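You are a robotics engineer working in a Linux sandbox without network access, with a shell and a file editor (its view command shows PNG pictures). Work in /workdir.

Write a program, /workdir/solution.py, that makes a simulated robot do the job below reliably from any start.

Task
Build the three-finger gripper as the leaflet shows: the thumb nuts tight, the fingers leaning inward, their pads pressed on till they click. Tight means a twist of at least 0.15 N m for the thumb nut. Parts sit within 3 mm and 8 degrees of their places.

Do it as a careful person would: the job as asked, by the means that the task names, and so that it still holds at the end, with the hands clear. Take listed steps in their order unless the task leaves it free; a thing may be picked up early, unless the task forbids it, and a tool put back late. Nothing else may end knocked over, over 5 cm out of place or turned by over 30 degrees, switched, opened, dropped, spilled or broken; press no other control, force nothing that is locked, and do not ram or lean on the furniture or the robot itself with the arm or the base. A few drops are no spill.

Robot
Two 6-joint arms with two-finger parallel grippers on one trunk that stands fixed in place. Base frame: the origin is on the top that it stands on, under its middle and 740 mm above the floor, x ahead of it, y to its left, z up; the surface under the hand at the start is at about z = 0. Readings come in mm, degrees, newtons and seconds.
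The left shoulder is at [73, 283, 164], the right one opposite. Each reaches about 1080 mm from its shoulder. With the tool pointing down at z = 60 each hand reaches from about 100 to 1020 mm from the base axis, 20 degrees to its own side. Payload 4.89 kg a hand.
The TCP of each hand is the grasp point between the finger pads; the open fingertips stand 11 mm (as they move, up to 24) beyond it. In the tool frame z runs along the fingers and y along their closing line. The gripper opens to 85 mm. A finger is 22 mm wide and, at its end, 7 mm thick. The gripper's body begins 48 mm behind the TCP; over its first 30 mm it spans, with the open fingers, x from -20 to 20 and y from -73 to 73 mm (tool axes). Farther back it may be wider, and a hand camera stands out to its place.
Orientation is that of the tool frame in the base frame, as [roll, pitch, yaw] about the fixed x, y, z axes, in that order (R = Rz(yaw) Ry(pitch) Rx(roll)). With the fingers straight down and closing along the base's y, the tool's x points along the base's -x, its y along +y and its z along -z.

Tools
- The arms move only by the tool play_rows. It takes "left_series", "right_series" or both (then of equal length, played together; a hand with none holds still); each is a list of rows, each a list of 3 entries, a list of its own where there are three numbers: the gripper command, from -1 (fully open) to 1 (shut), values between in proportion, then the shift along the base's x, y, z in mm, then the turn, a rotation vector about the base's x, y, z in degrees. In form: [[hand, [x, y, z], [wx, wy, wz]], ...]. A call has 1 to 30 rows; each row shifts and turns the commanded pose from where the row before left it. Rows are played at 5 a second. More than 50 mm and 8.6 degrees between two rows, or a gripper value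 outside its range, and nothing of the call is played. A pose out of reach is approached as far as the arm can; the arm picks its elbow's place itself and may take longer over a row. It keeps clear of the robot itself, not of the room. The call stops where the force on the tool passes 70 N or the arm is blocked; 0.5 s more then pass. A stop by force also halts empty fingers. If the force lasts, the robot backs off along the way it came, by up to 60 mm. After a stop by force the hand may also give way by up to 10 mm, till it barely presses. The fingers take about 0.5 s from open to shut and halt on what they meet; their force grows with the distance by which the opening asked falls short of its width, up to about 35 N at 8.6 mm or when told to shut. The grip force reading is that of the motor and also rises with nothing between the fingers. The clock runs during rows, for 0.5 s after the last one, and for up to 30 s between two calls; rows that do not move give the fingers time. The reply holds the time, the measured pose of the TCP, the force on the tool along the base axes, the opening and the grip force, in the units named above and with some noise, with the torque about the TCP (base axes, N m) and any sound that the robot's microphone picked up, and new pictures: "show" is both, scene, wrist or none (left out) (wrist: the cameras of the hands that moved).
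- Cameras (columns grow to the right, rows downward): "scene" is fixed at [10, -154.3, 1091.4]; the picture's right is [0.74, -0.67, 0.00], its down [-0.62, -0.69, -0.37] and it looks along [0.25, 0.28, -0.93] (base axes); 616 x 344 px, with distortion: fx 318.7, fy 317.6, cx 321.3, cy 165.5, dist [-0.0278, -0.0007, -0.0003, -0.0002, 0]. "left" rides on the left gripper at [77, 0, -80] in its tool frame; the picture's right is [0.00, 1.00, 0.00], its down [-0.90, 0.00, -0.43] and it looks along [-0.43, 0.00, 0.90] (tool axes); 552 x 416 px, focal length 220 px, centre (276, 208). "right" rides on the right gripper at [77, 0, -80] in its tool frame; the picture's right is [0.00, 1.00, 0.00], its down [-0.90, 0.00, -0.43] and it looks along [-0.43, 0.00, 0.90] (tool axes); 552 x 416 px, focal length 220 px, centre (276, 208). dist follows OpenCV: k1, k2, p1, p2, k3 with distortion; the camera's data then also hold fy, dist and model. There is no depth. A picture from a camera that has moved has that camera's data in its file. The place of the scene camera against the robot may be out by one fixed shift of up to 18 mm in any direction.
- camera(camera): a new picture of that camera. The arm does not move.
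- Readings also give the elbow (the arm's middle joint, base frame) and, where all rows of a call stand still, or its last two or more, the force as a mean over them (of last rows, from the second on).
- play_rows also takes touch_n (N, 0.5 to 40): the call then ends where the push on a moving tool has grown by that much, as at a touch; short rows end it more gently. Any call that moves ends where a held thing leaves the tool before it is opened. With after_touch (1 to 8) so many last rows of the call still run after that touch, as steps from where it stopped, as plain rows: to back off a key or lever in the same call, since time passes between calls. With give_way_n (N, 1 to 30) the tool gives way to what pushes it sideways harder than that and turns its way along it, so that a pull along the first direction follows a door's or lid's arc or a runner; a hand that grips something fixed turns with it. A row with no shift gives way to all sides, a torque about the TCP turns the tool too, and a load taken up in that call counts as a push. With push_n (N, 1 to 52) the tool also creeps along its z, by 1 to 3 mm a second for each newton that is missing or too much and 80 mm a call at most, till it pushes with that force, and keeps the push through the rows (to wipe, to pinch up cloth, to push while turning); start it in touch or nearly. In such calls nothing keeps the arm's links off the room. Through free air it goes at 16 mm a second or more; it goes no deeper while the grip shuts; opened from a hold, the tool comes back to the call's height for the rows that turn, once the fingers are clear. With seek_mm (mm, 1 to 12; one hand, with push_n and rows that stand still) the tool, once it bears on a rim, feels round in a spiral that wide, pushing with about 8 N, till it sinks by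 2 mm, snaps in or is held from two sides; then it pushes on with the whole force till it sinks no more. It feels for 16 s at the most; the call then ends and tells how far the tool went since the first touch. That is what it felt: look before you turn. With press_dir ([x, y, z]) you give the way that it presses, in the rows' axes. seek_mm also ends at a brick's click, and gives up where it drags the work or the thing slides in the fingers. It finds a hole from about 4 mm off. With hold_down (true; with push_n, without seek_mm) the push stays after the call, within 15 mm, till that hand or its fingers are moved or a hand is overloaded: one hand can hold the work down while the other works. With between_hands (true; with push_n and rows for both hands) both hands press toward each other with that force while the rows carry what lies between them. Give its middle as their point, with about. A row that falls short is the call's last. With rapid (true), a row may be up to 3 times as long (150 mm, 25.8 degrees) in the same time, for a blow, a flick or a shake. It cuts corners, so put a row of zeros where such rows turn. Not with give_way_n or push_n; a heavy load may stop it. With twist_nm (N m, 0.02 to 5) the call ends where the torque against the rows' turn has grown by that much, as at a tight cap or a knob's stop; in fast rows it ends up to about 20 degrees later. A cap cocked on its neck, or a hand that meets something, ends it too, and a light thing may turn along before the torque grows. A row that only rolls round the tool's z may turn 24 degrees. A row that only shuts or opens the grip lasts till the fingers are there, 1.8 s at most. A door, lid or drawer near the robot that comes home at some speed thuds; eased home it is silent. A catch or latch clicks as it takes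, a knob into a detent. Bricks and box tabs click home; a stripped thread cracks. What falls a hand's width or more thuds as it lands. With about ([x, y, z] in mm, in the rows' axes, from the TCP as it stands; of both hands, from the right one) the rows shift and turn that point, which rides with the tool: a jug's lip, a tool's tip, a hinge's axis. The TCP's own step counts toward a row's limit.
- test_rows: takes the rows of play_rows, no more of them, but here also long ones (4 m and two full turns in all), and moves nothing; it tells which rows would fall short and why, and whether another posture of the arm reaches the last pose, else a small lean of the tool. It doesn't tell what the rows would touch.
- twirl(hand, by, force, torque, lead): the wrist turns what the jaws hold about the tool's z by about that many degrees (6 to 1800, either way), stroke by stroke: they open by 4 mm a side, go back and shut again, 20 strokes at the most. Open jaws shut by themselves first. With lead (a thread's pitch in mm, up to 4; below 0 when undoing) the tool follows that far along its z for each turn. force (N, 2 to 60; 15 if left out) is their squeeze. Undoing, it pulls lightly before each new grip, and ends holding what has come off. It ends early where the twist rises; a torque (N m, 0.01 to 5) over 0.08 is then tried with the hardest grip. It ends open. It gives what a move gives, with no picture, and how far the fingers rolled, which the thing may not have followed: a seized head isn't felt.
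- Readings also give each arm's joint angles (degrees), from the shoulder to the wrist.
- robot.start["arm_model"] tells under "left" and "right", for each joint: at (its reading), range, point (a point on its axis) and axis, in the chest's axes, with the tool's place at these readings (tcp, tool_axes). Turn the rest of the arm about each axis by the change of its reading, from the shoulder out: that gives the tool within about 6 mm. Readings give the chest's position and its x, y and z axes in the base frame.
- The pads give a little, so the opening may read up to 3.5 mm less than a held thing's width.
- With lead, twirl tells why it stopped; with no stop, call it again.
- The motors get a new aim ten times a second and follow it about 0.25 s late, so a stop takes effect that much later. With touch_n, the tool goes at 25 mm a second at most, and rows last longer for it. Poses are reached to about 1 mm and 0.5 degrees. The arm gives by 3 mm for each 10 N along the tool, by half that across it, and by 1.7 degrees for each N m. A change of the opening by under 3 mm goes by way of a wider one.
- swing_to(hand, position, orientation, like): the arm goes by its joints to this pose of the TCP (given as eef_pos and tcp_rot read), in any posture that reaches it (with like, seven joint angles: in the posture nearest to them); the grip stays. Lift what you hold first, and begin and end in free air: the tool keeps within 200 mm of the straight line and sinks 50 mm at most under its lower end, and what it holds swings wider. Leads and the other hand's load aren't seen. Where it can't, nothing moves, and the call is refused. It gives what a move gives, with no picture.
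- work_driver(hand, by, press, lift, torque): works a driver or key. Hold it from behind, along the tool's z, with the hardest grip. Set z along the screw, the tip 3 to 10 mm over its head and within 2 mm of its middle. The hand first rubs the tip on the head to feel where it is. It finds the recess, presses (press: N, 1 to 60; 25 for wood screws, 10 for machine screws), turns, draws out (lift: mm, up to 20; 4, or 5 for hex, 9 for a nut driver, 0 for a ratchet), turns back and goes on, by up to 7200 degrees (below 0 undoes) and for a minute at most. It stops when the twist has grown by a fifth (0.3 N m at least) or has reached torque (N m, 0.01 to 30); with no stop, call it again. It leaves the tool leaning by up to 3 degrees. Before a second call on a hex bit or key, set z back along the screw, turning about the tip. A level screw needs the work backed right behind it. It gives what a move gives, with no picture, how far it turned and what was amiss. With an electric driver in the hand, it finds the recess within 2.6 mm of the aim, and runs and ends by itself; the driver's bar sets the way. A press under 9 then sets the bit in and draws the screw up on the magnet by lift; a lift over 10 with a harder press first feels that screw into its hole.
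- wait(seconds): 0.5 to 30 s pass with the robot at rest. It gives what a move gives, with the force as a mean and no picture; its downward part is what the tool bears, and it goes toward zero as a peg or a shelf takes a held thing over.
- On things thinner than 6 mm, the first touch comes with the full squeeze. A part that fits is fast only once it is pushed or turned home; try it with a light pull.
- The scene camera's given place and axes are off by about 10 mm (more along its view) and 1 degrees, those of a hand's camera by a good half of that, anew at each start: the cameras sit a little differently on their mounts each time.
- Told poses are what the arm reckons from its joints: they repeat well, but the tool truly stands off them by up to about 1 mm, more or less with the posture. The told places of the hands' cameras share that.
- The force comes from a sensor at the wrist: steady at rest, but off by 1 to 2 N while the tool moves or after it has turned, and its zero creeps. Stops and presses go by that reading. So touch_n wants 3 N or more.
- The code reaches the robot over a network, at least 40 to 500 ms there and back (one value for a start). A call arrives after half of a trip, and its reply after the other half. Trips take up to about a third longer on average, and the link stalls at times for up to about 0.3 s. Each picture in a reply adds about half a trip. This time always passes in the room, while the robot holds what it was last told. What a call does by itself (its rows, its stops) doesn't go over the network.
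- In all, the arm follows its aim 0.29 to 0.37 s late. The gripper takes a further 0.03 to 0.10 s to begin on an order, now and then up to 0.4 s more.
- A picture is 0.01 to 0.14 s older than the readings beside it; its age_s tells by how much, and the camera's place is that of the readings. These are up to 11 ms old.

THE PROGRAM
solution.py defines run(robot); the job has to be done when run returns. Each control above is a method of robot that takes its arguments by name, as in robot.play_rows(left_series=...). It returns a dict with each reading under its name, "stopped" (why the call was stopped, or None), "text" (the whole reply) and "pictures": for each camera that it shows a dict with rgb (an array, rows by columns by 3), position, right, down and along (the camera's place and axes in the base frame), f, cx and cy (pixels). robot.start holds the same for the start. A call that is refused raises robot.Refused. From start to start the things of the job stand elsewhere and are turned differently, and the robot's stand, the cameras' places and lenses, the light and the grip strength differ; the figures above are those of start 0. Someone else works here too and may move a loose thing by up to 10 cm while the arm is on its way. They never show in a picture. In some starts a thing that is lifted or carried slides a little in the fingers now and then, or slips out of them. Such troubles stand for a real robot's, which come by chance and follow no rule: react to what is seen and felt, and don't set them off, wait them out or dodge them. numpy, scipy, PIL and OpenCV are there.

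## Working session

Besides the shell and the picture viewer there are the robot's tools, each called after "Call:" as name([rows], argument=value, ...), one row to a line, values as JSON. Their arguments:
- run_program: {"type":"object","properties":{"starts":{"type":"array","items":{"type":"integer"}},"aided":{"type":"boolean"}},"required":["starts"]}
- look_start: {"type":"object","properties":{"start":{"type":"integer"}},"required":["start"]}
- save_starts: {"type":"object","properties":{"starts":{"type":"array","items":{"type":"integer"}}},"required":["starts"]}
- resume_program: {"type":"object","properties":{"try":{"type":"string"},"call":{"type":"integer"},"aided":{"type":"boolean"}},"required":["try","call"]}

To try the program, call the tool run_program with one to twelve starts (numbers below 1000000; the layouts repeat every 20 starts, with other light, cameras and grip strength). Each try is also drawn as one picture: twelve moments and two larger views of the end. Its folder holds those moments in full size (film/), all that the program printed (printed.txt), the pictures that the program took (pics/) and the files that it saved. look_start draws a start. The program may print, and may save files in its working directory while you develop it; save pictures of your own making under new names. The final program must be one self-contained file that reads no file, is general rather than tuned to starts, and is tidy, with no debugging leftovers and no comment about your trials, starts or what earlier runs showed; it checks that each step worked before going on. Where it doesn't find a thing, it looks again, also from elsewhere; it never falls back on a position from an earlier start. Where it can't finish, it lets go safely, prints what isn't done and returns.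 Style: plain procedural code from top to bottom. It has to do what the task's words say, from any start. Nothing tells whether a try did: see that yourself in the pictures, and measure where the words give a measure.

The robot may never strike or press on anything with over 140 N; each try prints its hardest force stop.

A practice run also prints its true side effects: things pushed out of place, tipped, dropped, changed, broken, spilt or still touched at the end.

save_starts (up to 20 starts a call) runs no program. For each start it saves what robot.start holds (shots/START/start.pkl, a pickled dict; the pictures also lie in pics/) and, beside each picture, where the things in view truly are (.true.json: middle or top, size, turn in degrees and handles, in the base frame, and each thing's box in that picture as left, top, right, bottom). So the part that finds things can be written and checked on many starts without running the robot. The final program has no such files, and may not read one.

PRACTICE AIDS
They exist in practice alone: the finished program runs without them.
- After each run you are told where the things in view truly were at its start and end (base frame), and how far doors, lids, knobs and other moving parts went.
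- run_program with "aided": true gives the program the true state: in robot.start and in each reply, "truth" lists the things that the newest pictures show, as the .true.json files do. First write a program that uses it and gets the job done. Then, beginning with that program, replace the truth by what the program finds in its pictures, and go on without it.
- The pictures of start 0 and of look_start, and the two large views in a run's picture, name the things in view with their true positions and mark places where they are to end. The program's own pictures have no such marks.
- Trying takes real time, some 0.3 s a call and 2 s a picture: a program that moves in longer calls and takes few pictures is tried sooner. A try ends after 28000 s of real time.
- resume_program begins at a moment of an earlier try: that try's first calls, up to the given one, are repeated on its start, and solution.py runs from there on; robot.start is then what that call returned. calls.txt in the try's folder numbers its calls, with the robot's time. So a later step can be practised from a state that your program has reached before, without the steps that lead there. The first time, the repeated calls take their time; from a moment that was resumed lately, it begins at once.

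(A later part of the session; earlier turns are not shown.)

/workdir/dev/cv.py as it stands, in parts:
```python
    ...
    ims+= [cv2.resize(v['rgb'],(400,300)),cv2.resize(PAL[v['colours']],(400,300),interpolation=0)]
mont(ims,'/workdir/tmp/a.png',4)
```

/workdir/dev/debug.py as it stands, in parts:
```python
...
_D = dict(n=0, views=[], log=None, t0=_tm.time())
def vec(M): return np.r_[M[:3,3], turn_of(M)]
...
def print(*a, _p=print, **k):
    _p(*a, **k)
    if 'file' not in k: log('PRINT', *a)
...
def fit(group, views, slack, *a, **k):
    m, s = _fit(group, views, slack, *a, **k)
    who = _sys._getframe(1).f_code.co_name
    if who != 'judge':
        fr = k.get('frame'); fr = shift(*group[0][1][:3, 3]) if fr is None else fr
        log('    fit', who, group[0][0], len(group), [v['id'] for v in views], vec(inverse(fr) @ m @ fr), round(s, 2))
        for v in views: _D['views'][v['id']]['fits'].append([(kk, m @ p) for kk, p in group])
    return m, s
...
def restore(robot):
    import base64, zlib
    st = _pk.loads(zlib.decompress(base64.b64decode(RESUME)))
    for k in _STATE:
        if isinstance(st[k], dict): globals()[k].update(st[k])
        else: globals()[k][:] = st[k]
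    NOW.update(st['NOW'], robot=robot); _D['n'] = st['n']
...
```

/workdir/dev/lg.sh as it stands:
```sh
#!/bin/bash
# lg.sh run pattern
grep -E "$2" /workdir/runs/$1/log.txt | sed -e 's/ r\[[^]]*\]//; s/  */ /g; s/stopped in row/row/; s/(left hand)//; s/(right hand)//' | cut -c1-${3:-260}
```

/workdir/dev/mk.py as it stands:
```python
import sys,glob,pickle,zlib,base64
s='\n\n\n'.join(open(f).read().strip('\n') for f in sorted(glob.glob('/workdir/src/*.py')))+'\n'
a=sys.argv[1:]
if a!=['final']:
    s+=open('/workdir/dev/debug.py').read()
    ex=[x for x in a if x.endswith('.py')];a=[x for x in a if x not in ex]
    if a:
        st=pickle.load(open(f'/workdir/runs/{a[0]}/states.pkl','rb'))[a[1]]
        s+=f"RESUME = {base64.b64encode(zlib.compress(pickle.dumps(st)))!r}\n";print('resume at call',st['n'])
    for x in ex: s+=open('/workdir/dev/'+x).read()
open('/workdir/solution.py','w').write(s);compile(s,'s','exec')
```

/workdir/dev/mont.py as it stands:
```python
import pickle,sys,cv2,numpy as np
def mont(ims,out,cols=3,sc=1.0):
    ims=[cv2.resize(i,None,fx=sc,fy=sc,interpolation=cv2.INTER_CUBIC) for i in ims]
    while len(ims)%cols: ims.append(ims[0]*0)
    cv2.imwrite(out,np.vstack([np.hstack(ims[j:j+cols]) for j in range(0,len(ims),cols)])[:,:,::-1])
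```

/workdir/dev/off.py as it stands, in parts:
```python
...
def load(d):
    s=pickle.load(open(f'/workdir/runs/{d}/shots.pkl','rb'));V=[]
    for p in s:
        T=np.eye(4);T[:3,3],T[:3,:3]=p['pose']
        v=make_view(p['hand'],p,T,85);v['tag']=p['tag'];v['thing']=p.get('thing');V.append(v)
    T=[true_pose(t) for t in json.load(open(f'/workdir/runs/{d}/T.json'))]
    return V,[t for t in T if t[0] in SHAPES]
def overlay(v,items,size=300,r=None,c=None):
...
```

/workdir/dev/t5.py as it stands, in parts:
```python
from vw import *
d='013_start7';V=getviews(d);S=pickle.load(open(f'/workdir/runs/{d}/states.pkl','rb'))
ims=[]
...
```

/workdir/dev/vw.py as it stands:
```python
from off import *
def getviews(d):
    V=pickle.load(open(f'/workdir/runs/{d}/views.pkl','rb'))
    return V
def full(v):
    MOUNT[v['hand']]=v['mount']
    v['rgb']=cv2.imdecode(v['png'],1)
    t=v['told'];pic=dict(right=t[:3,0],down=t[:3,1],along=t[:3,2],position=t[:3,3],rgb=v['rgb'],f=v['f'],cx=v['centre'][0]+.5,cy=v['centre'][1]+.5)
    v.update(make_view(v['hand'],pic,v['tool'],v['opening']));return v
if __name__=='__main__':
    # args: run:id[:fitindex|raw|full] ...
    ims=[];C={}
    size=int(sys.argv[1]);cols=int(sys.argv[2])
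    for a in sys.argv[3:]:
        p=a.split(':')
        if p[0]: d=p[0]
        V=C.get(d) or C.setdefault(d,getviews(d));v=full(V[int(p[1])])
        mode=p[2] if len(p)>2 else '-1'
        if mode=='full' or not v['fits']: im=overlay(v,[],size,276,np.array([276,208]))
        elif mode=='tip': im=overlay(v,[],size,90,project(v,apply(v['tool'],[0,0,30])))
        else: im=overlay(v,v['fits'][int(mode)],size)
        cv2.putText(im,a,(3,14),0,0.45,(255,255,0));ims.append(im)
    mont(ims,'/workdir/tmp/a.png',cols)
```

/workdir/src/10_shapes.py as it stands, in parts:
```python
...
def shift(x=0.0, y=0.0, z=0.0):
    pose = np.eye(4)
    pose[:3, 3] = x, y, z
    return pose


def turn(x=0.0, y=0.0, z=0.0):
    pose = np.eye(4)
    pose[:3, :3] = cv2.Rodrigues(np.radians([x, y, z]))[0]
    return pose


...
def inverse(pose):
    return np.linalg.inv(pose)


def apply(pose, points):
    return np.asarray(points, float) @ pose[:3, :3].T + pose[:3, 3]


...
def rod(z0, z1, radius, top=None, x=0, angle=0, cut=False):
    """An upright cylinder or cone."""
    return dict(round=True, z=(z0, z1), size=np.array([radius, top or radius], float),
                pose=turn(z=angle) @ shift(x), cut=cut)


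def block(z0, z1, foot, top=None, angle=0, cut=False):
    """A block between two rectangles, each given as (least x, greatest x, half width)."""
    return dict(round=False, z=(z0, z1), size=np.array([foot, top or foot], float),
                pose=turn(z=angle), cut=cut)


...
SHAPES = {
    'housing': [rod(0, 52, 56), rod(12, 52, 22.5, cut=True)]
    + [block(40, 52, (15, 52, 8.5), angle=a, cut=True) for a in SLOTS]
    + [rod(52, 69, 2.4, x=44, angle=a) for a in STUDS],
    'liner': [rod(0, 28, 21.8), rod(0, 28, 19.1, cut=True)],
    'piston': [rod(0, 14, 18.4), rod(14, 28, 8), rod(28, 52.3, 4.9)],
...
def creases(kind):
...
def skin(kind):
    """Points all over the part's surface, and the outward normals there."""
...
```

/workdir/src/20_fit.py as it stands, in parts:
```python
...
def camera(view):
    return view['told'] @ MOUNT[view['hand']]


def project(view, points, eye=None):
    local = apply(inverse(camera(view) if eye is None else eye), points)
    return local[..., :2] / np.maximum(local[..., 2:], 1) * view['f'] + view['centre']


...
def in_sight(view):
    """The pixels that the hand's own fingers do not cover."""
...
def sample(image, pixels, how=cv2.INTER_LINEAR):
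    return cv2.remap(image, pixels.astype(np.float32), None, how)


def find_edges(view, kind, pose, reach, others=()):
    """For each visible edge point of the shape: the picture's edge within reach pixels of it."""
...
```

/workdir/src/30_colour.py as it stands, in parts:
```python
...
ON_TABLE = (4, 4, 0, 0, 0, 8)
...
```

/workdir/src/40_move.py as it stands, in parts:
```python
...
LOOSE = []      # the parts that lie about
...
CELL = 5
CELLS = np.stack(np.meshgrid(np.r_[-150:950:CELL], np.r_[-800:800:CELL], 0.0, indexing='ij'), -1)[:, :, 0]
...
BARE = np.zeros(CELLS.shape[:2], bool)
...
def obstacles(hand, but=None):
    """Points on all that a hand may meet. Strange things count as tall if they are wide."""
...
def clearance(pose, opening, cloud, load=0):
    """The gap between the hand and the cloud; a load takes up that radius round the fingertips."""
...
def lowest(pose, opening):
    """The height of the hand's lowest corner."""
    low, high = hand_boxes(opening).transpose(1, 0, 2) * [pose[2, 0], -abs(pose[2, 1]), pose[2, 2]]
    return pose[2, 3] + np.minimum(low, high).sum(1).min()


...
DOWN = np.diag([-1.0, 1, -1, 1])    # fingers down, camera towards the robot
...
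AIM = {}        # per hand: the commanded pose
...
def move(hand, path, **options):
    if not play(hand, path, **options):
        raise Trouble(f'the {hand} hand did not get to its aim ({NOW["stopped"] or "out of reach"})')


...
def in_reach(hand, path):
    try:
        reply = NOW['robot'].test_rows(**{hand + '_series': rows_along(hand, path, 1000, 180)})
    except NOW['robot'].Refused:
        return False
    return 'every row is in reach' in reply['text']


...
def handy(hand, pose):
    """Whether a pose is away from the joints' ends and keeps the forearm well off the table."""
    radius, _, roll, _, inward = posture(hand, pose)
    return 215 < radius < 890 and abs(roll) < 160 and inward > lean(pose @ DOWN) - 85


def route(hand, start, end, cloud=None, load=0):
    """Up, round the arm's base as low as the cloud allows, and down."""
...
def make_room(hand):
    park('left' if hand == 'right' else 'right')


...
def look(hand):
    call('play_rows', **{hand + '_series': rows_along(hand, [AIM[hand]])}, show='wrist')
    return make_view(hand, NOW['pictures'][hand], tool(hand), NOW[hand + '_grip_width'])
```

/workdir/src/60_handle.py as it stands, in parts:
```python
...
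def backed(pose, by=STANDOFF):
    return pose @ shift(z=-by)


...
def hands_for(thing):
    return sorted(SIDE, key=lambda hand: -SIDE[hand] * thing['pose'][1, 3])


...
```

```bash
cd /workdir/dev; cat > mp.py <<'E'
from off import *
ims=[]
for a in sys.argv[1:]:
    d,tag=(a.split(':')+['1liner'])[:2]
    st=pickle.load(open(f'/workdir/runs/{d}/states.pkl','rb'))[tag]
    im=np.zeros(BARE.shape+(3,),np.uint8);im[st['SEEN']]=(120,0,0);im[st['BARE']]=(0,120,0)
    for k,P in [(t['kind'],t['pose']) for t in st['LOOSE']]+[('housing',st['HOUSING']['left'])]:
        c=np.round((apply(P,skin(k)[0])[:,:2]-CELLS[0,0,:2])/CELL).astype(int);c=np.clip(c,0,np.subtract(BARE.shape,1));im[c[:,0],c[:,1]]=255
    im[30::20,::20]=(255,255,0)
    im=cv2.resize(im[::-1,::-1],None,fx=1.5,fy=1.5,interpolation=0);cv2.putText(im,a,(3,14),0,0.45,(255,255,0));ims.append(im)
mont(ims,'/workdir/tmp/a.png',3)
E
python3 mp.py 017_start{0,1,2,4,16,18}
```

```text
(no output)
```

View /workdir/tmp/a.png

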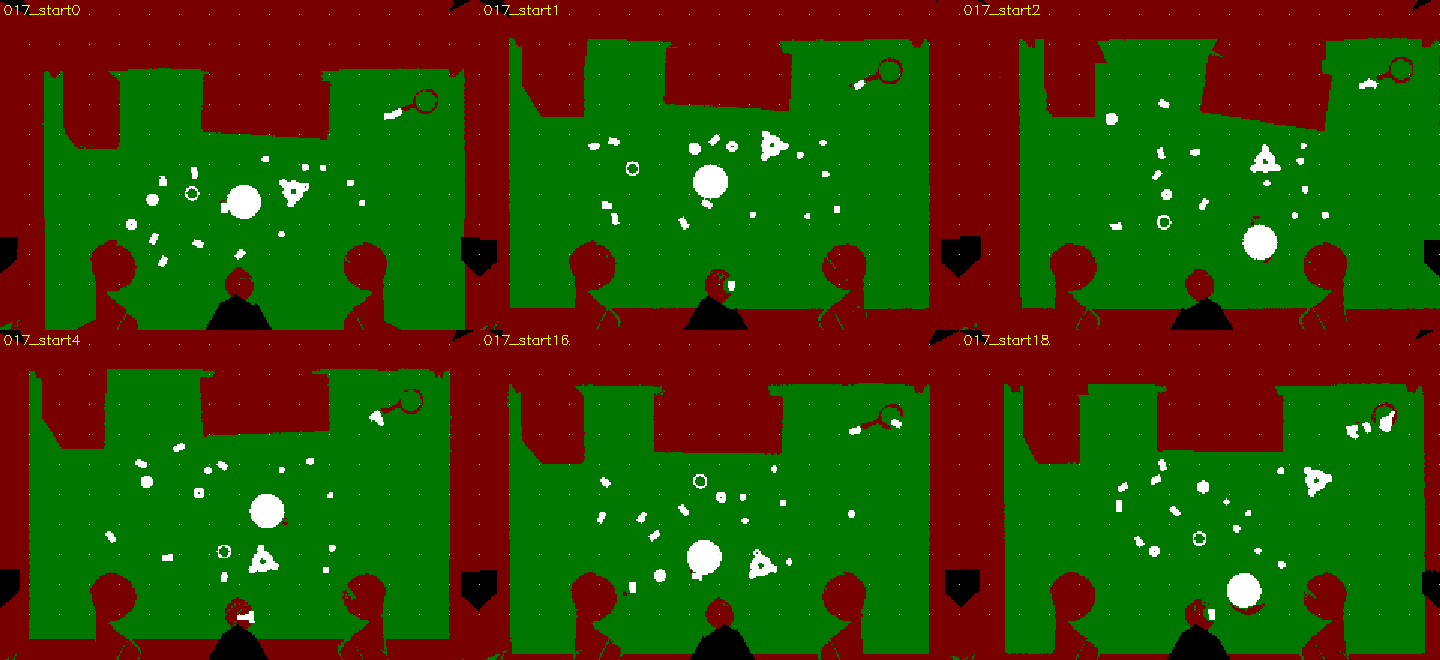

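```bash
cd /workdir; dev/lg.sh 017_start16 '.' 170 | sed -n '/11finger/,/12finger/p' | grep -vE 'play (left|right) [0-9]+ p' | cut -c1-150 | head -64
```

```text
==== 11finger call 466 wall 1145
 JOB finger left True [438.5 377.2 -0. 0. 0. 47.86] [381. -6.44 33.86 0. 0. ]
 #471 pic 76 left
 confirm finger 1 [1.14 0.52 0. 0. 0. 1.88] 0.77
 #473 t=976.1 play left 3 {'touch_n': 6} p[439.1, 378.7, 29.5] F[0.7, -0.6, 0.7] T[0.09, 0.1, -0.01] w33.9 f0.1
 #474 pic 77 left
 confirm finger 2 [ 2.56 -0.25 0. 0. 0. -1.55] 0.77
 #479 pic 78 left
 fit held_pose finger 1 [78] [ 2.71 0.34 1.1 0. 14.29 -1.25] 0.74
 fit held_pose finger 1 [78] [-0.25 0.48 0. -0. 0. 0. ] 0.62
 fit follow_housing housing 11 [78] [ 0.74 -0.45 0. 0. 0. -0.05] 0.87
 fit take_aim jaw 1 [78] [-0.07 0.53 0. 0. 0. 0.02] 0.83
 #481 pic 79 left
 fit held_pose finger 1 [79] [ 2.84 0.2 1.29 0. 14.54 -1.1 ] 0.71
 fit held_pose finger 1 [79] [-0.04 0.18 0. -0. 0. 0. ] 0.62
 fit follow_housing housing 11 [79] [-0.01 0.01 0. 0. 0. -0.03] 0.81
 fit take_aim jaw 1 [78, 79] [-0.11 0.56 0. 0. 0. 0.04] 0.74
 #485 t=1000.0 play left 10 {'touch_n': 4} p[188.7, 93.0, 100.8] F[0.1, 0.2, 0.8] T[-0.06, -0.01, -0.01] w17.9 f36.3 row 4 : TOUCH
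 INSERT finger [ -0.32 0.17 -12.9 0. 0. -0.14]
 #486 t=1017.5 play left 2 {'push_n': 10, 'seek_mm': 2.5} p[188.1, 94.3, 100.6] F[-2.6, -1.4, 9.2] T[-0.04, 0.02, -0.01] w17.9 f35.5 the left tool wen
 SEEK finger [ 1.03 -0.32 -12.7 0.1 0. 0.96]
 #489 pic 80 left
 fit held_pose finger 1 [80] [ 2.88 0.28 0.98 -0. 14.41 -1.47] 0.71
 fit held_pose finger 1 [80] [-0.22 0.32 0. 0. -0. 0. ] 0.62
 fit follow_housing housing 11 [80] [-0.09 0.04 0. 0. 0. -0.12] 0.83
 fit take_aim jaw 1 [80] [-0.05 0.5 0. 0. 0. -0.07] 0.65
 #494 t=1030.5 play left 10 {'touch_n': 4} p[188.7, 93.3, 100.8] F[-0.5, -0.2, 0.3] T[-0.02, -0.1, 0.0] w17.9 f35.6 row 4 : TOUCH
 INSERT finger [ -0.18 0.27 -12.9 -0. 0. -0.06]
 #495 t=1048.0 play left 2 {'push_n': 10, 'seek_mm': 2.5} p[190.5, 94.0, 100.6] F[-1.9, 2.9, 8.7] T[-0.02, -0.05, -0.02] w17.9 f35.9 the left tool wen
 SEEK finger [ 0.37 2.12 -12.7 -0.3 0.1 1.14]
 #498 pic 81 left
 fit held_pose finger 1 [81] [ 3.17 0.3 0.74 0. 14.74 -1.36] 0.73
 fit held_pose finger 1 [81] [-0.19 0.3 0. -0. 0. 0. ] 0.63
 fit follow_housing housing 11 [81] [ 0.23 0.09 0. 0. 0. -0.03] 0.81
 fit take_aim jaw 1 [81] [-0.08 0.44 0. 0. 0. -0.1 ] 0.62
 #501 t=1057.7 play left 10 {'touch_n': 4} p[189.3, 93.5, 100.8] F[-0.8, -0.9, 0.9] T[0.09, -0.14, 0.01] w17.9 f35.3 row 4 : TOUCH
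 INSERT finger [ -0.62 0.62 -12.9 0.3 -0.1 0.1 ]
 #502 t=1075.2 play left 2 {'push_n': 10, 'seek_mm': 2.5} p[188.4, 95.2, 100.8] F[-3.4, 0.6, 9.2] T[-0.03, 0.01, -0.02] w17.9 f35.9 the left tool went
 SEEK finger [ 1.16 -0.11 -12.9 0.2 -0.1 0.9 ]
 #505 pic 82 left
 fit held_pose finger 1 [82] [ 2.72 0.15 1.05 0. 13.54 -1.18] 0.72
 fit held_pose finger 1 [82] [-0.14 0.31 0. -0. 0. -0. ] 0.64
 fit follow_housing housing 11 [82] [-0.08 -0.11 0. 0. 0. 0.09] 0.8
 fit take_aim jaw 1 [82] [-0.05 0.49 0. 0. 0. 0.04] 0.59
 #512 t=1091.8 play left 10 {'touch_n': 4} p[189.8, 92.6, 100.8] F[-0.7, -0.7, 1.4] T[0.04, -0.13, 0.01] w17.9 f35.7 row 4 : TOUCH
 INSERT finger [ -0.34 0.74 -12.9 -0.3 0.1 -0.01]
 #513 t=1099.1 play left 2 {'push_n': 10, 'seek_mm': 2.5} p[188.8, 88.6, 87.9] F[-1.1, -1.7, 1.7] T[0.09, -0.23, 0.0] w17.9 f36.0 the left tool went s
 SEEK finger [-4.24 -0.6 0. 0.3 0.1 0.49]
 #516 pic 83 left
 fit follow_housing housing 11 [83] [0.1 0.37 0. 0. 0. 0.01] 0.76
 fit check_seat finger 1 [83] [-0.24 0.24 0. 0. 0. 0.27] 0.65
 SEATED finger 0.34 0.65
==== 12finger call 516 wall 1299
```

```bash
cd /workdir/dev; grep -E '#47[1-8] ' ../runs/017_start16/log.txt | cut -c1-170; python3 vw.py 330 5 017_start16:76:tip :77:tip :78:0 :78:1 :79:0 :85:tip :86:0 :86:1 017_start0:39:0 :39:1
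```

```text
  #471 pic 76 left
  #472 t=973.0 play left 2  p[438.7, 377.4, 78.9] r[180.0, 0.3, -130.2] F[0.9, 0.4, -1.4] T[-0.15, 0.11, -0.02] w33.9 f0.1
  #473 t=976.1 play left 3 {'touch_n': 6} p[439.1, 378.7, 29.5] r[-179.9, -0.2, -130.2] F[0.7, -0.6, 0.7] T[0.09, 0.1, -0.01] w33.9 f0.1
  #474 pic 77 left
  #475 t=979.0 play left 2  p[440.9, 380.1, 29.5] r[-179.9, -0.2, -131.7] F[-0.1, -0.7, -0.3] T[0.09, -0.01, 0.0] w33.9 f0.1
  #476 t=980.6 play left 2  p[441.1, 380.7, 29.4] r[-179.9, -0.2, -131.7] F[0.0, -0.8, -0.2] T[0.11, 0.0, -0.01] w17.9 f35.6
  #477 t=982.5 play left 5  p[440.9, 380.6, 100.0] r[-179.9, -0.2, -131.7] F[0.2, -1.2, -0.5] T[0.17, 0.04, -0.03] w17.9 f36.0
  #478 t=987.7 play left 20  p[187.7, 93.0, 142.1] r[180.0, -0.4, 95.0] F[-1.7, 1.9, 1.7] T[-0.11, -0.23, 0.02] w17.9 f35.6
```

View /workdir/tmp/a.png

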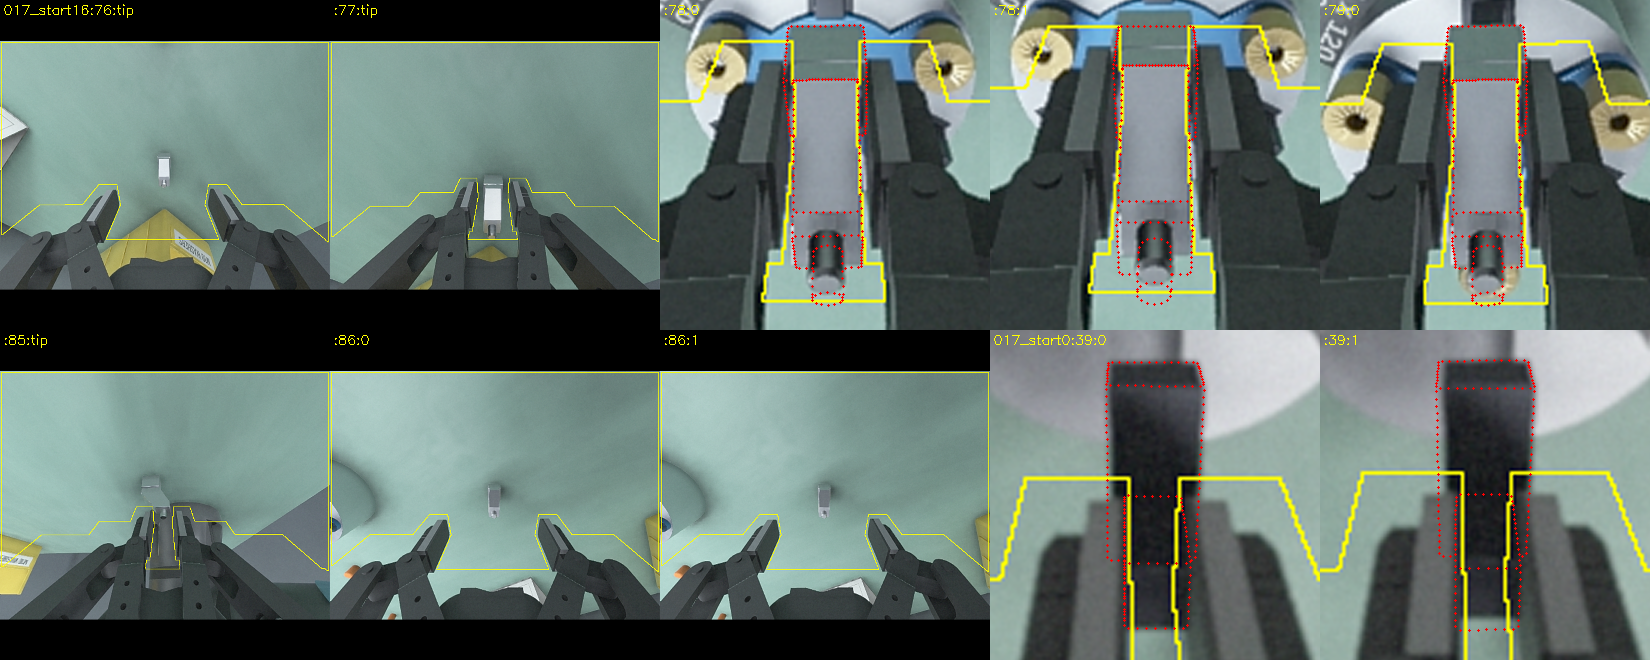

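```bash
cd /workdir/dev; ls; ls ../runs | tr '\n' ' '; cat > f1.py <<'E'
from vw import *
ims=[]
d='017_start16';V=getviews(d);S=pickle.load(open(f'../runs/{d}/states.pkl','rb'))
for v in V[83:]:
    f=[g for g in v['fits'] if len(g)>5]
    if not f: continue
    v=full(v)
    for k,P in f[-1]:
        if k=='finger':
            e=apply(inverse(P),camera(v)[:3,3]);u=project(v,apply(P,creases(k)[:,:3]))
            vis=sample(in_sight(v),u[None],0).mean()
            if vis>.9: 
                im=overlay(v,[(k,P)],270);cv2.putText(im,f"{v['id']} {e.round()}",(3,14),0,0.45,(255,255,0));ims.append(im)
print(len(ims));mont(ims[:24],'/workdir/tmp/a.png',6)
E
python3 f1.py
```

```text
base.py
cv.py
debug.py
e1.py
e2.py
e3.py
e4.py
e5.py
e6.py
e7.py
ed.py
g1.py
g2.py
geo.py
lg.sh
mk.py
mont.py
mp.py
off.py
t1.py
t2.py
t3.py
t3b.py
t4.py
t5.py
vw.py
x1.py
x2.py
002_start1 003_start0 004_start1 005_start1 006_start1 007_start1 008_start1 009_start0 009_start11 009_start12 009_start18 009_start3 009_start5 009_start7 009_start9 010_start0 010_start1 010_start2 011_start0 011_start12 011_start3 011_start7 012_start3 012_start7 013_start7 014_start7 015_start7 016_start7 017_start0 017_start1 017_start16 017_start18 017_start2 017_start4 25
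```

View /workdir/tmp/a.png

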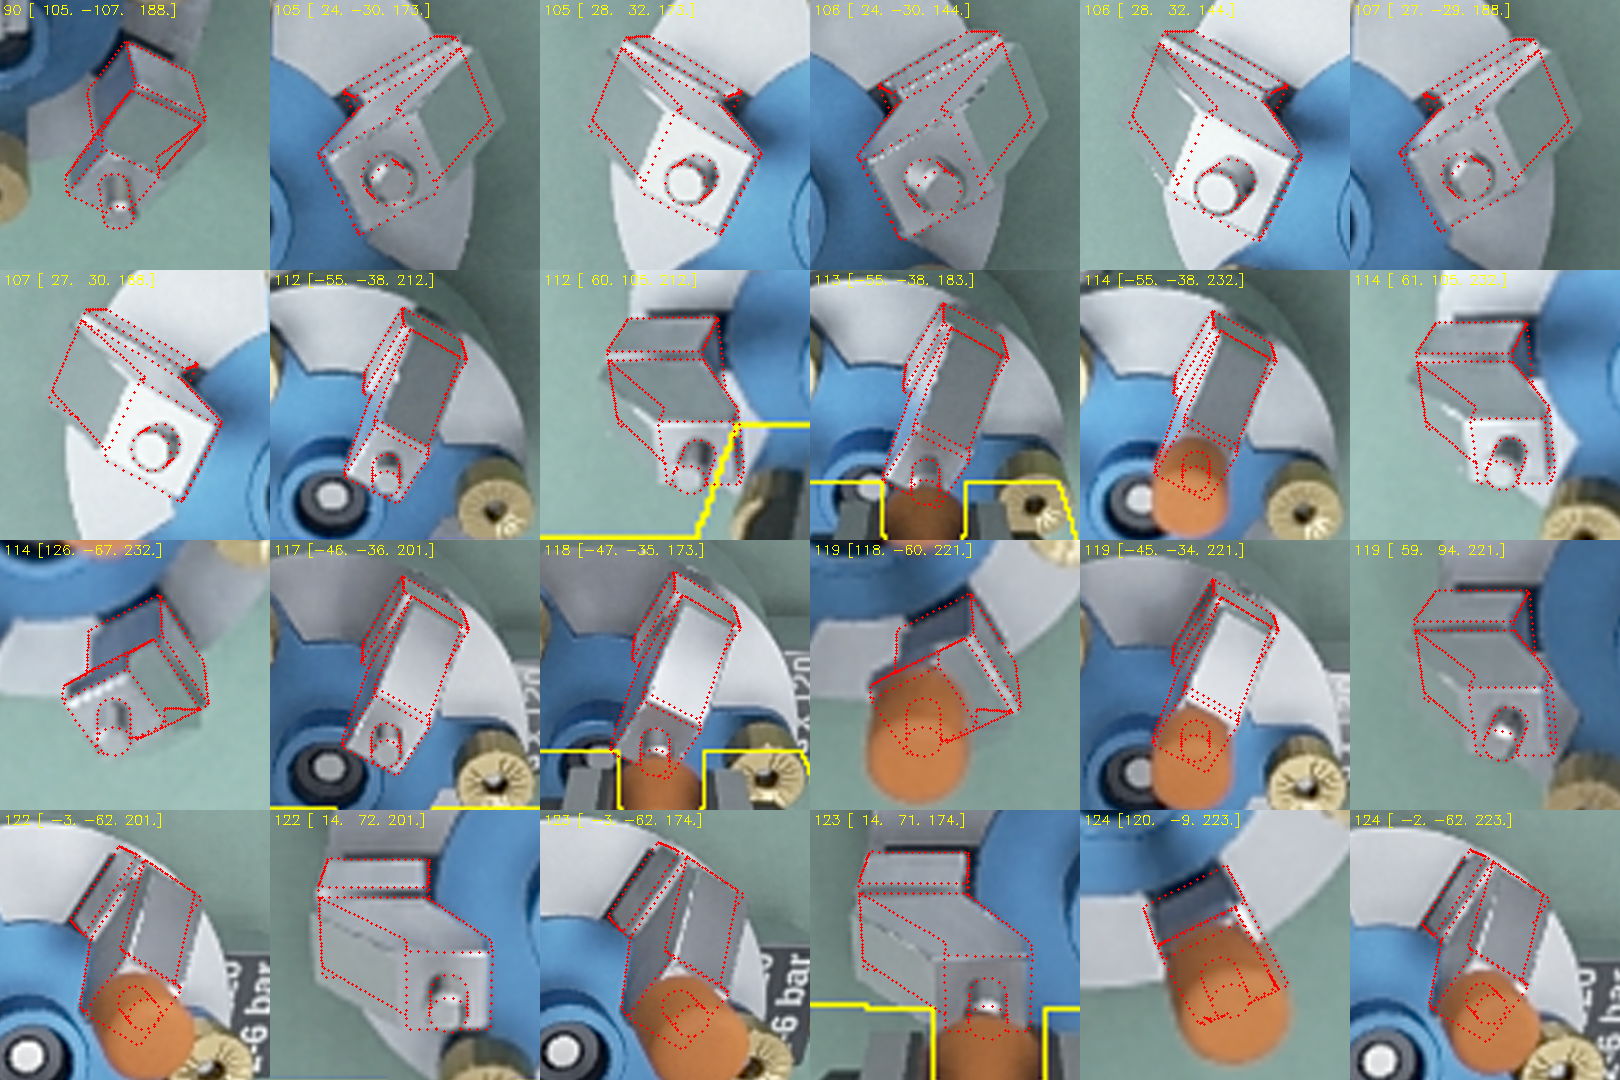

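```bash
cd /workdir; cat > dev/x3.py <<'E'
def resumed(robot):
    restore(robot)
    done={}
    for t in sorted(LOOSE,key=lambda t:(t['pose'][1,3]<0)):
        k=t['kind']
        if t['score']<0.55 or done.get(k,0)>=(2 if k in('finger','jaw') else 1): continue
        hand=hands_for(t)[0]; cloud=obstacles(hand); n=0
        make_room(hand)
        for yaw in range(0,360,45 if k in('finger','jaw') else 90):
            for tilt,back in ((40,60),(30,60),(15,60)):
                p=backed(t['pose']@shift(0,0,28)@turn(z=yaw)@turn(y=-tilt)@DOWN@shift(-15),back)
                if handy(hand,p) and lowest(p,85)>8 and clearance(p,85,cloud)>8 and clearance(shift(z=40)@p,85,cloud)>8 and in_reach(hand,route(hand,AIM[hand],p)):
                    move(hand,route(hand,AIM[hand],p)); v=look(hand); _D['views'][-1]['fits'].append([(k,t['pose'])]); n+=1
                    break
        done[k]=done.get(k,0)+(n>2)
E
python3 dev/mk.py 017_start16 1liner x3.py
```

```text
resume at call 67
```

Call:
resume_program(try="017_start16", call=67, aided=true)

```text
start 16: the program ran to its end; ended at 430 s after 170 calls; force stops 0; side effects: none; picture: runs/018_start16/film.png
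truly, at the start (base frame, mm): gripper housing middle [175.0, 51.0, 35.0], turned -174.0 degrees; cylinder liner middle [444.0, 63.0, 14.0], turned 76.0 degrees; piston middle [131.0, 200.0, 26.0], turned 101.0 degrees; wedge cone middle [392.0, -6.0, 12.0], turned 26.0 degrees; cover plate middle [161.0, -149.0, 10.0], turned 167.0 degrees; sliding jaw middle [347.0, 118.0, 16.0], turned -52.0 degrees; sliding jaw middle [265.0, 216.0, 16.0], turned -140.0 degrees; gripper finger middle [324.0, 258.0, 26.0], turned -123.0 degrees; sliding jaw middle [325.0, 394.0, 16.0], turned 65.0 degrees; gripper finger middle [441.0, 380.0, 26.0], turned -43.0 degrees; thumb nut middle [373.0, -212.0, 9.0], turned 173.0 degrees; finger pad middle [485.0, -180.0, 10.0], turned 117.0 degrees; thumb nut middle [336.0, -439.0, 9.0], turned -95.0 degrees; finger pad middle [176.0, -232.0, 10.0], turned -132.0 degrees; thumb nut middle [391.0, -77.0, 9.0], turned -81.0 degrees; finger pad middle [312.0, -85.0, 10.0], turned 61.0 degrees
truly, at the end (base frame, mm): gripper housing middle [175.0, 51.0, 35.0], turned -174.0 degrees; cylinder liner middle [444.0, 63.0, 14.0], turned 76.0 degrees; piston middle [131.0, 200.0, 26.0], turned 101.0 degrees; wedge cone middle [392.0, -6.0, 12.0], turned 26.0 degrees; cover plate middle [161.0, -149.0, 10.0], turned 167.0 degrees; sliding jaw middle [347.0, 118.0, 16.0], turned -52.0 degrees; gripper finger middle [94.0, 291.0, 26.0], turned 92.0 degrees; sliding jaw middle [265.0, 216.0, 16.0], turned -140.0 degrees; gripper finger middle [324.0, 258.0, 26.0], turned -123.0 degrees; sliding jaw middle [325.0, 394.0, 16.0], turned 65.0 degrees; gripper finger middle [441.0, 380.0, 26.0], turned -43.0 degrees; thumb nut middle [373.0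, -212.0, 9.0], turned 173.0 degrees; finger pad middle [485.0, -180.0, 10.0], turned 117.0 degrees; thumb nut middle [336.0, -439.0, 9.0], turned -95.0 degrees; finger pad middle [176.0, -232.0, 10.0], turned -132.0 degrees; thumb nut middle [391.0, -77.0, 9.0], turned -81.0 degrees
```

```bash
cd /workdir/dev; cat > f2.py <<'E'
from vw import *
V=[full(v) for v in getviews('018_start16')]
G={}
for v in V:
    k,P=v['fits'][0][0];G.setdefault((k,round(P[0,3])),[k,P,[]])[2].append(v)
def show(kinds,size=270,cols=6,raw=False):
    ims=[]
    for k,P,vs in G.values():
        if k not in kinds: continue
        m,s=fit([(k,P)],vs,ON_TABLE,(6,4,3,2,1.5));P=m@P;print(k,vec(P),len(vs),round(s,2))
        for v in vs:
            im=overlay(v,[(k,P)],size);cv2.putText(im,f"{v['id']} {apply(inverse(P),camera(v)[:3,3]).round()}",(3,14),0,0.45,(255,255,0));ims.append(im)
    mont(ims,'/workdir/tmp/a.png',cols)
if __name__=='__main__': show(sys.argv[1:],320,5)
E
python3 f2.py finger
```

```text
finger [437.36 375.96  -0.     0.     0.    48.44] 6 0.6
finger [319.43 261.1    0.     0.     0.   -32.67] 7 0.57
```

View /workdir/tmp/a.png

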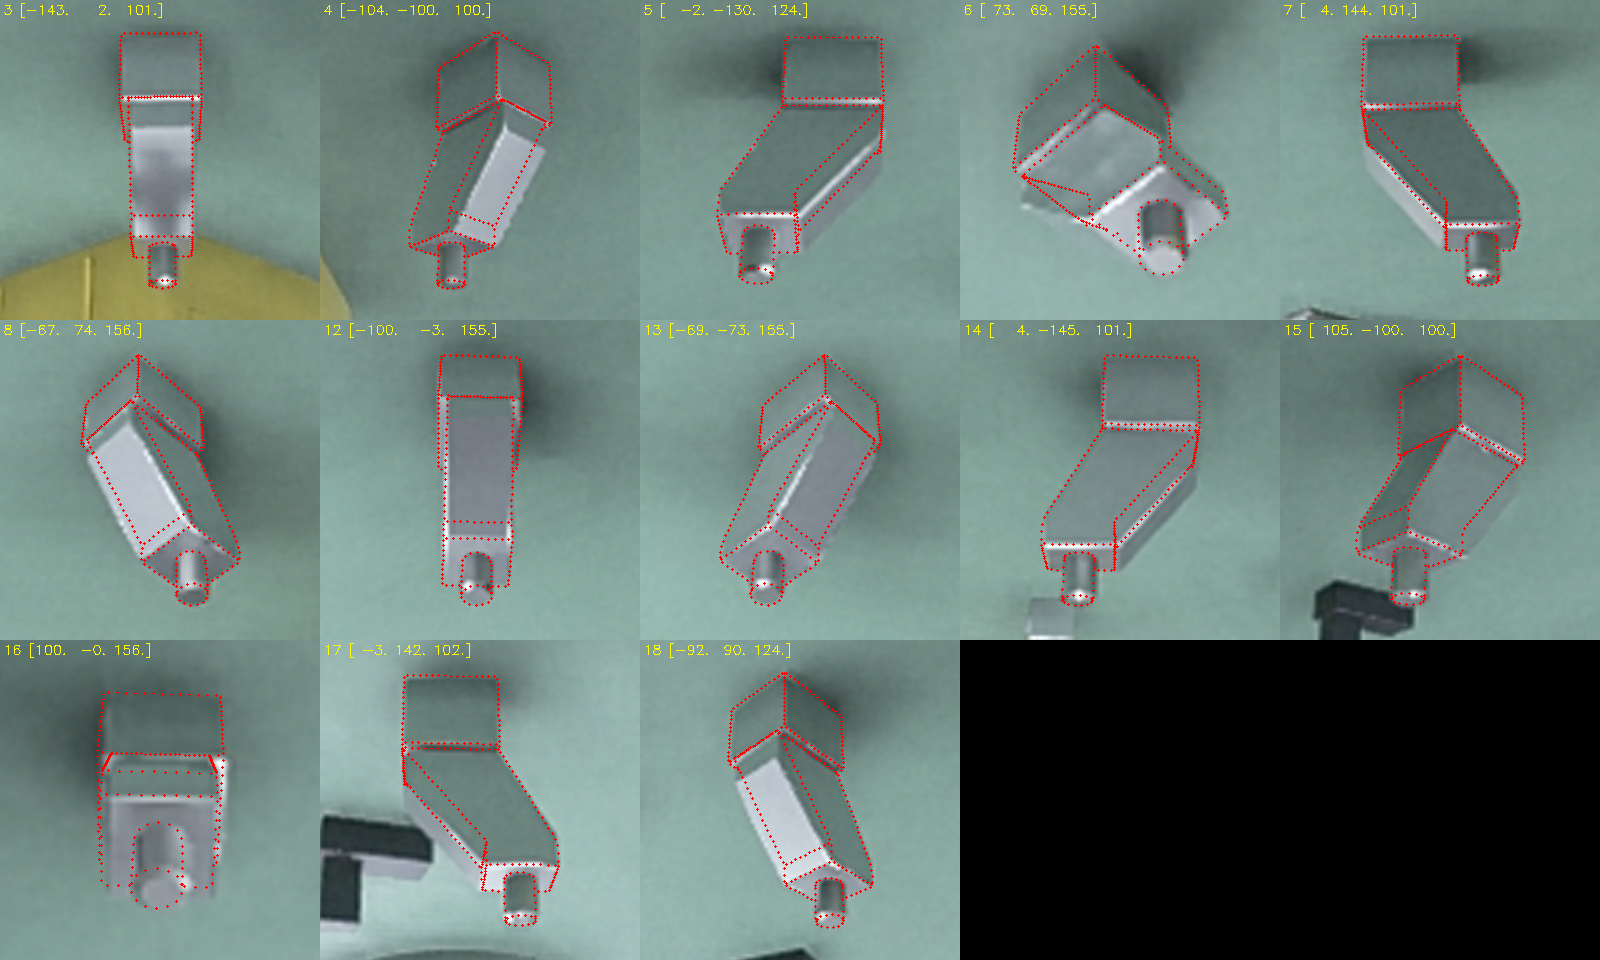

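```bash
cd /workdir/dev; cat > f3.py <<'E'
from f2 import *
import off
def finger(p):
    L,W,hb,w,zo,xo,H,xi,zi,px,pr,ph=p
    o=lambda z:-L+(xo+L)*(z-zo)/(H-zo); i=lambda z:L+(xi-L)*(z-hb)/(zi-hb)
    return [block(0,hb,(-L,L,W)),block(hb,zo,(-L,L,w),(-L,i(zo),w)),block(zo,zi,(-L,i(zo),w),(o(zi),xi,w)),block(zi,H,(o(zi),xi,w),(xo,xi,w)),rod(H,ph,pr,x=px)]
M={'finger':(finger,[10,9,17,7,23,7,43,21,38,14,3,52]),
'jaw':(lambda p:[block(0,p[0],(-p[1],p[1],p[2])),block(p[0],p[3],(p[4],p[5],p[6]))],[12,17,8,32,3.6,15.6,4.9]),
'cone':(lambda p:[rod(0,p[0],p[1]),rod(p[0],p[2],p[1],p[3]),rod(p[2],p[4],p[3]),rod(0,p[4],p[5],cut=True)],[3,16,9,10,23.6,5.6]),
'piston':(lambda p:[rod(0,p[0],p[1]),rod(p[0],p[2],p[3]),rod(p[2],p[4],p[5])],[14,18.4,28,8,52.3,4.9]),
'liner':(lambda p:[rod(0,p[0],p[1]),rod(0,p[0],p[2],cut=True)],[28,21.8,19.1]),
'nut':(lambda p:[rod(0,p[0],p[1]),rod(p[0],p[2],p[3]),rod(0,p[2],p[4],cut=True)],[5,6.5,18,10.2,3.3]),
'pad':(lambda p:[rod(0,p[0],p[1]),rod(p[0],p[2],p[1],p[3])],[17.5,8.4,19,7])}
for kind in sys.argv[1:]:
    f,p=M[kind];p=np.array(p,float);gs=[g for g in G.values() if g[0]==kind]
    SHAPES[kind]=f(p);creases.cache_clear()
    inst=[]
    for g in gs:
        P=fit([(kind,g[1])],g[2],ON_TABLE,(6,4,3,2,1.5))[0]@g[1]
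        inst+=[[v,P] for v in g[2]]
    def ev(p,refit=False):
        SHAPES[kind]=f(p);creases.cache_clear();t=[]
        for I in inst:
            if refit: I[1]=fit([(kind,I[1])],[I[0]],(.5,.5,0,0,0,.5),(2,1.5))[0]@I[1]
            m=find_edges(I[0],kind,I[1],2)
            t.append(np.average(np.exp(-(m['offset']/.7)**2)*np.minimum(1,2*m['strength']),weights=m['length']))
        return np.mean(t)
    print(kind,len(inst),round(ev(p,True),3))
    for st in (1,.5,.5,.25,.25,.125):
        b=ev(p,True)
        for i in range(len(p)):
            for s in (st,-st):
                q=p.copy();q[i]+=s;e=ev(q)
                if e>b: b,p=e,q;break
    print('  ',round(ev(p,True),3),p)
show(sys.argv[1:],200,8)
E
time python3 f3.py finger jaw cone piston liner nut pad
```

```text
finger 13 0.537
   0.659 [ 9.88  8.88 16.88  7.   23.25  6.25 42.5  20.75 36.38 14.12  3.25 50.75]
jaw 14 0.534
   0.738 [11.62 16.38  7.75 31.38  3.97 15.22  4.65]
cone 4 0.466
   0.599 [ 2.62 15.75 11.62 10.   23.1   4.85]
piston 3 0.568
   0.63 [13.5  18.15 28.12  7.75 51.8   4.9 ]
liner 3 0.451
   0.667 [27.38 21.8  18.35]
nut 3 0.681
   0.754 [ 5.25  6.62 17.62 10.2   2.67]
pad 6 0.592
   0.731 [17.5   8.28 17.5   8.  ]
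piston [130.05 200.48  -0.     0.     0.     0.  ] 3 0.71
finger [437.46 376.05  -0.     0.     0.    47.91] 6 0.71
liner [443.7   62.99   0.     0.     0.     0.01] 3 0.82
finger [319.37 260.95   0.     0.     0.   -32.45] 7 0.71
jaw [ 346.9   117.57   -0.     -0.     -0.   -142.01] 7 0.81
jaw [264.32 216.15  -0.     0.     0.   130.86] 7 0.84
nut [ 373.44 -212.57    0.      0.      0.      0.  ] 3 0.85
pad [ 175.87 -232.84    0.      0.      0.      0.  ] 1 0.82
pad [ 485.8  -180.19    0.      0.      0.      0.  ] 1 0.85
cone [392.12  -6.3    0.     0.     0.     0.01] 4 0.7
pad [312.25 -85.27   0.     0.     0.     0.  ] 4 0.86/workdir/src/10_shapes.py:162: RuntimeWarning: divide by zero encountered in scalar divide
  graze = (foot + (top - foot) * (z - z0) / (z1 - z0)) / (math.hypot(x, y) + 1e-9)

real	0m15.351s
user	0m15.196s
sys	0m0.344s
```

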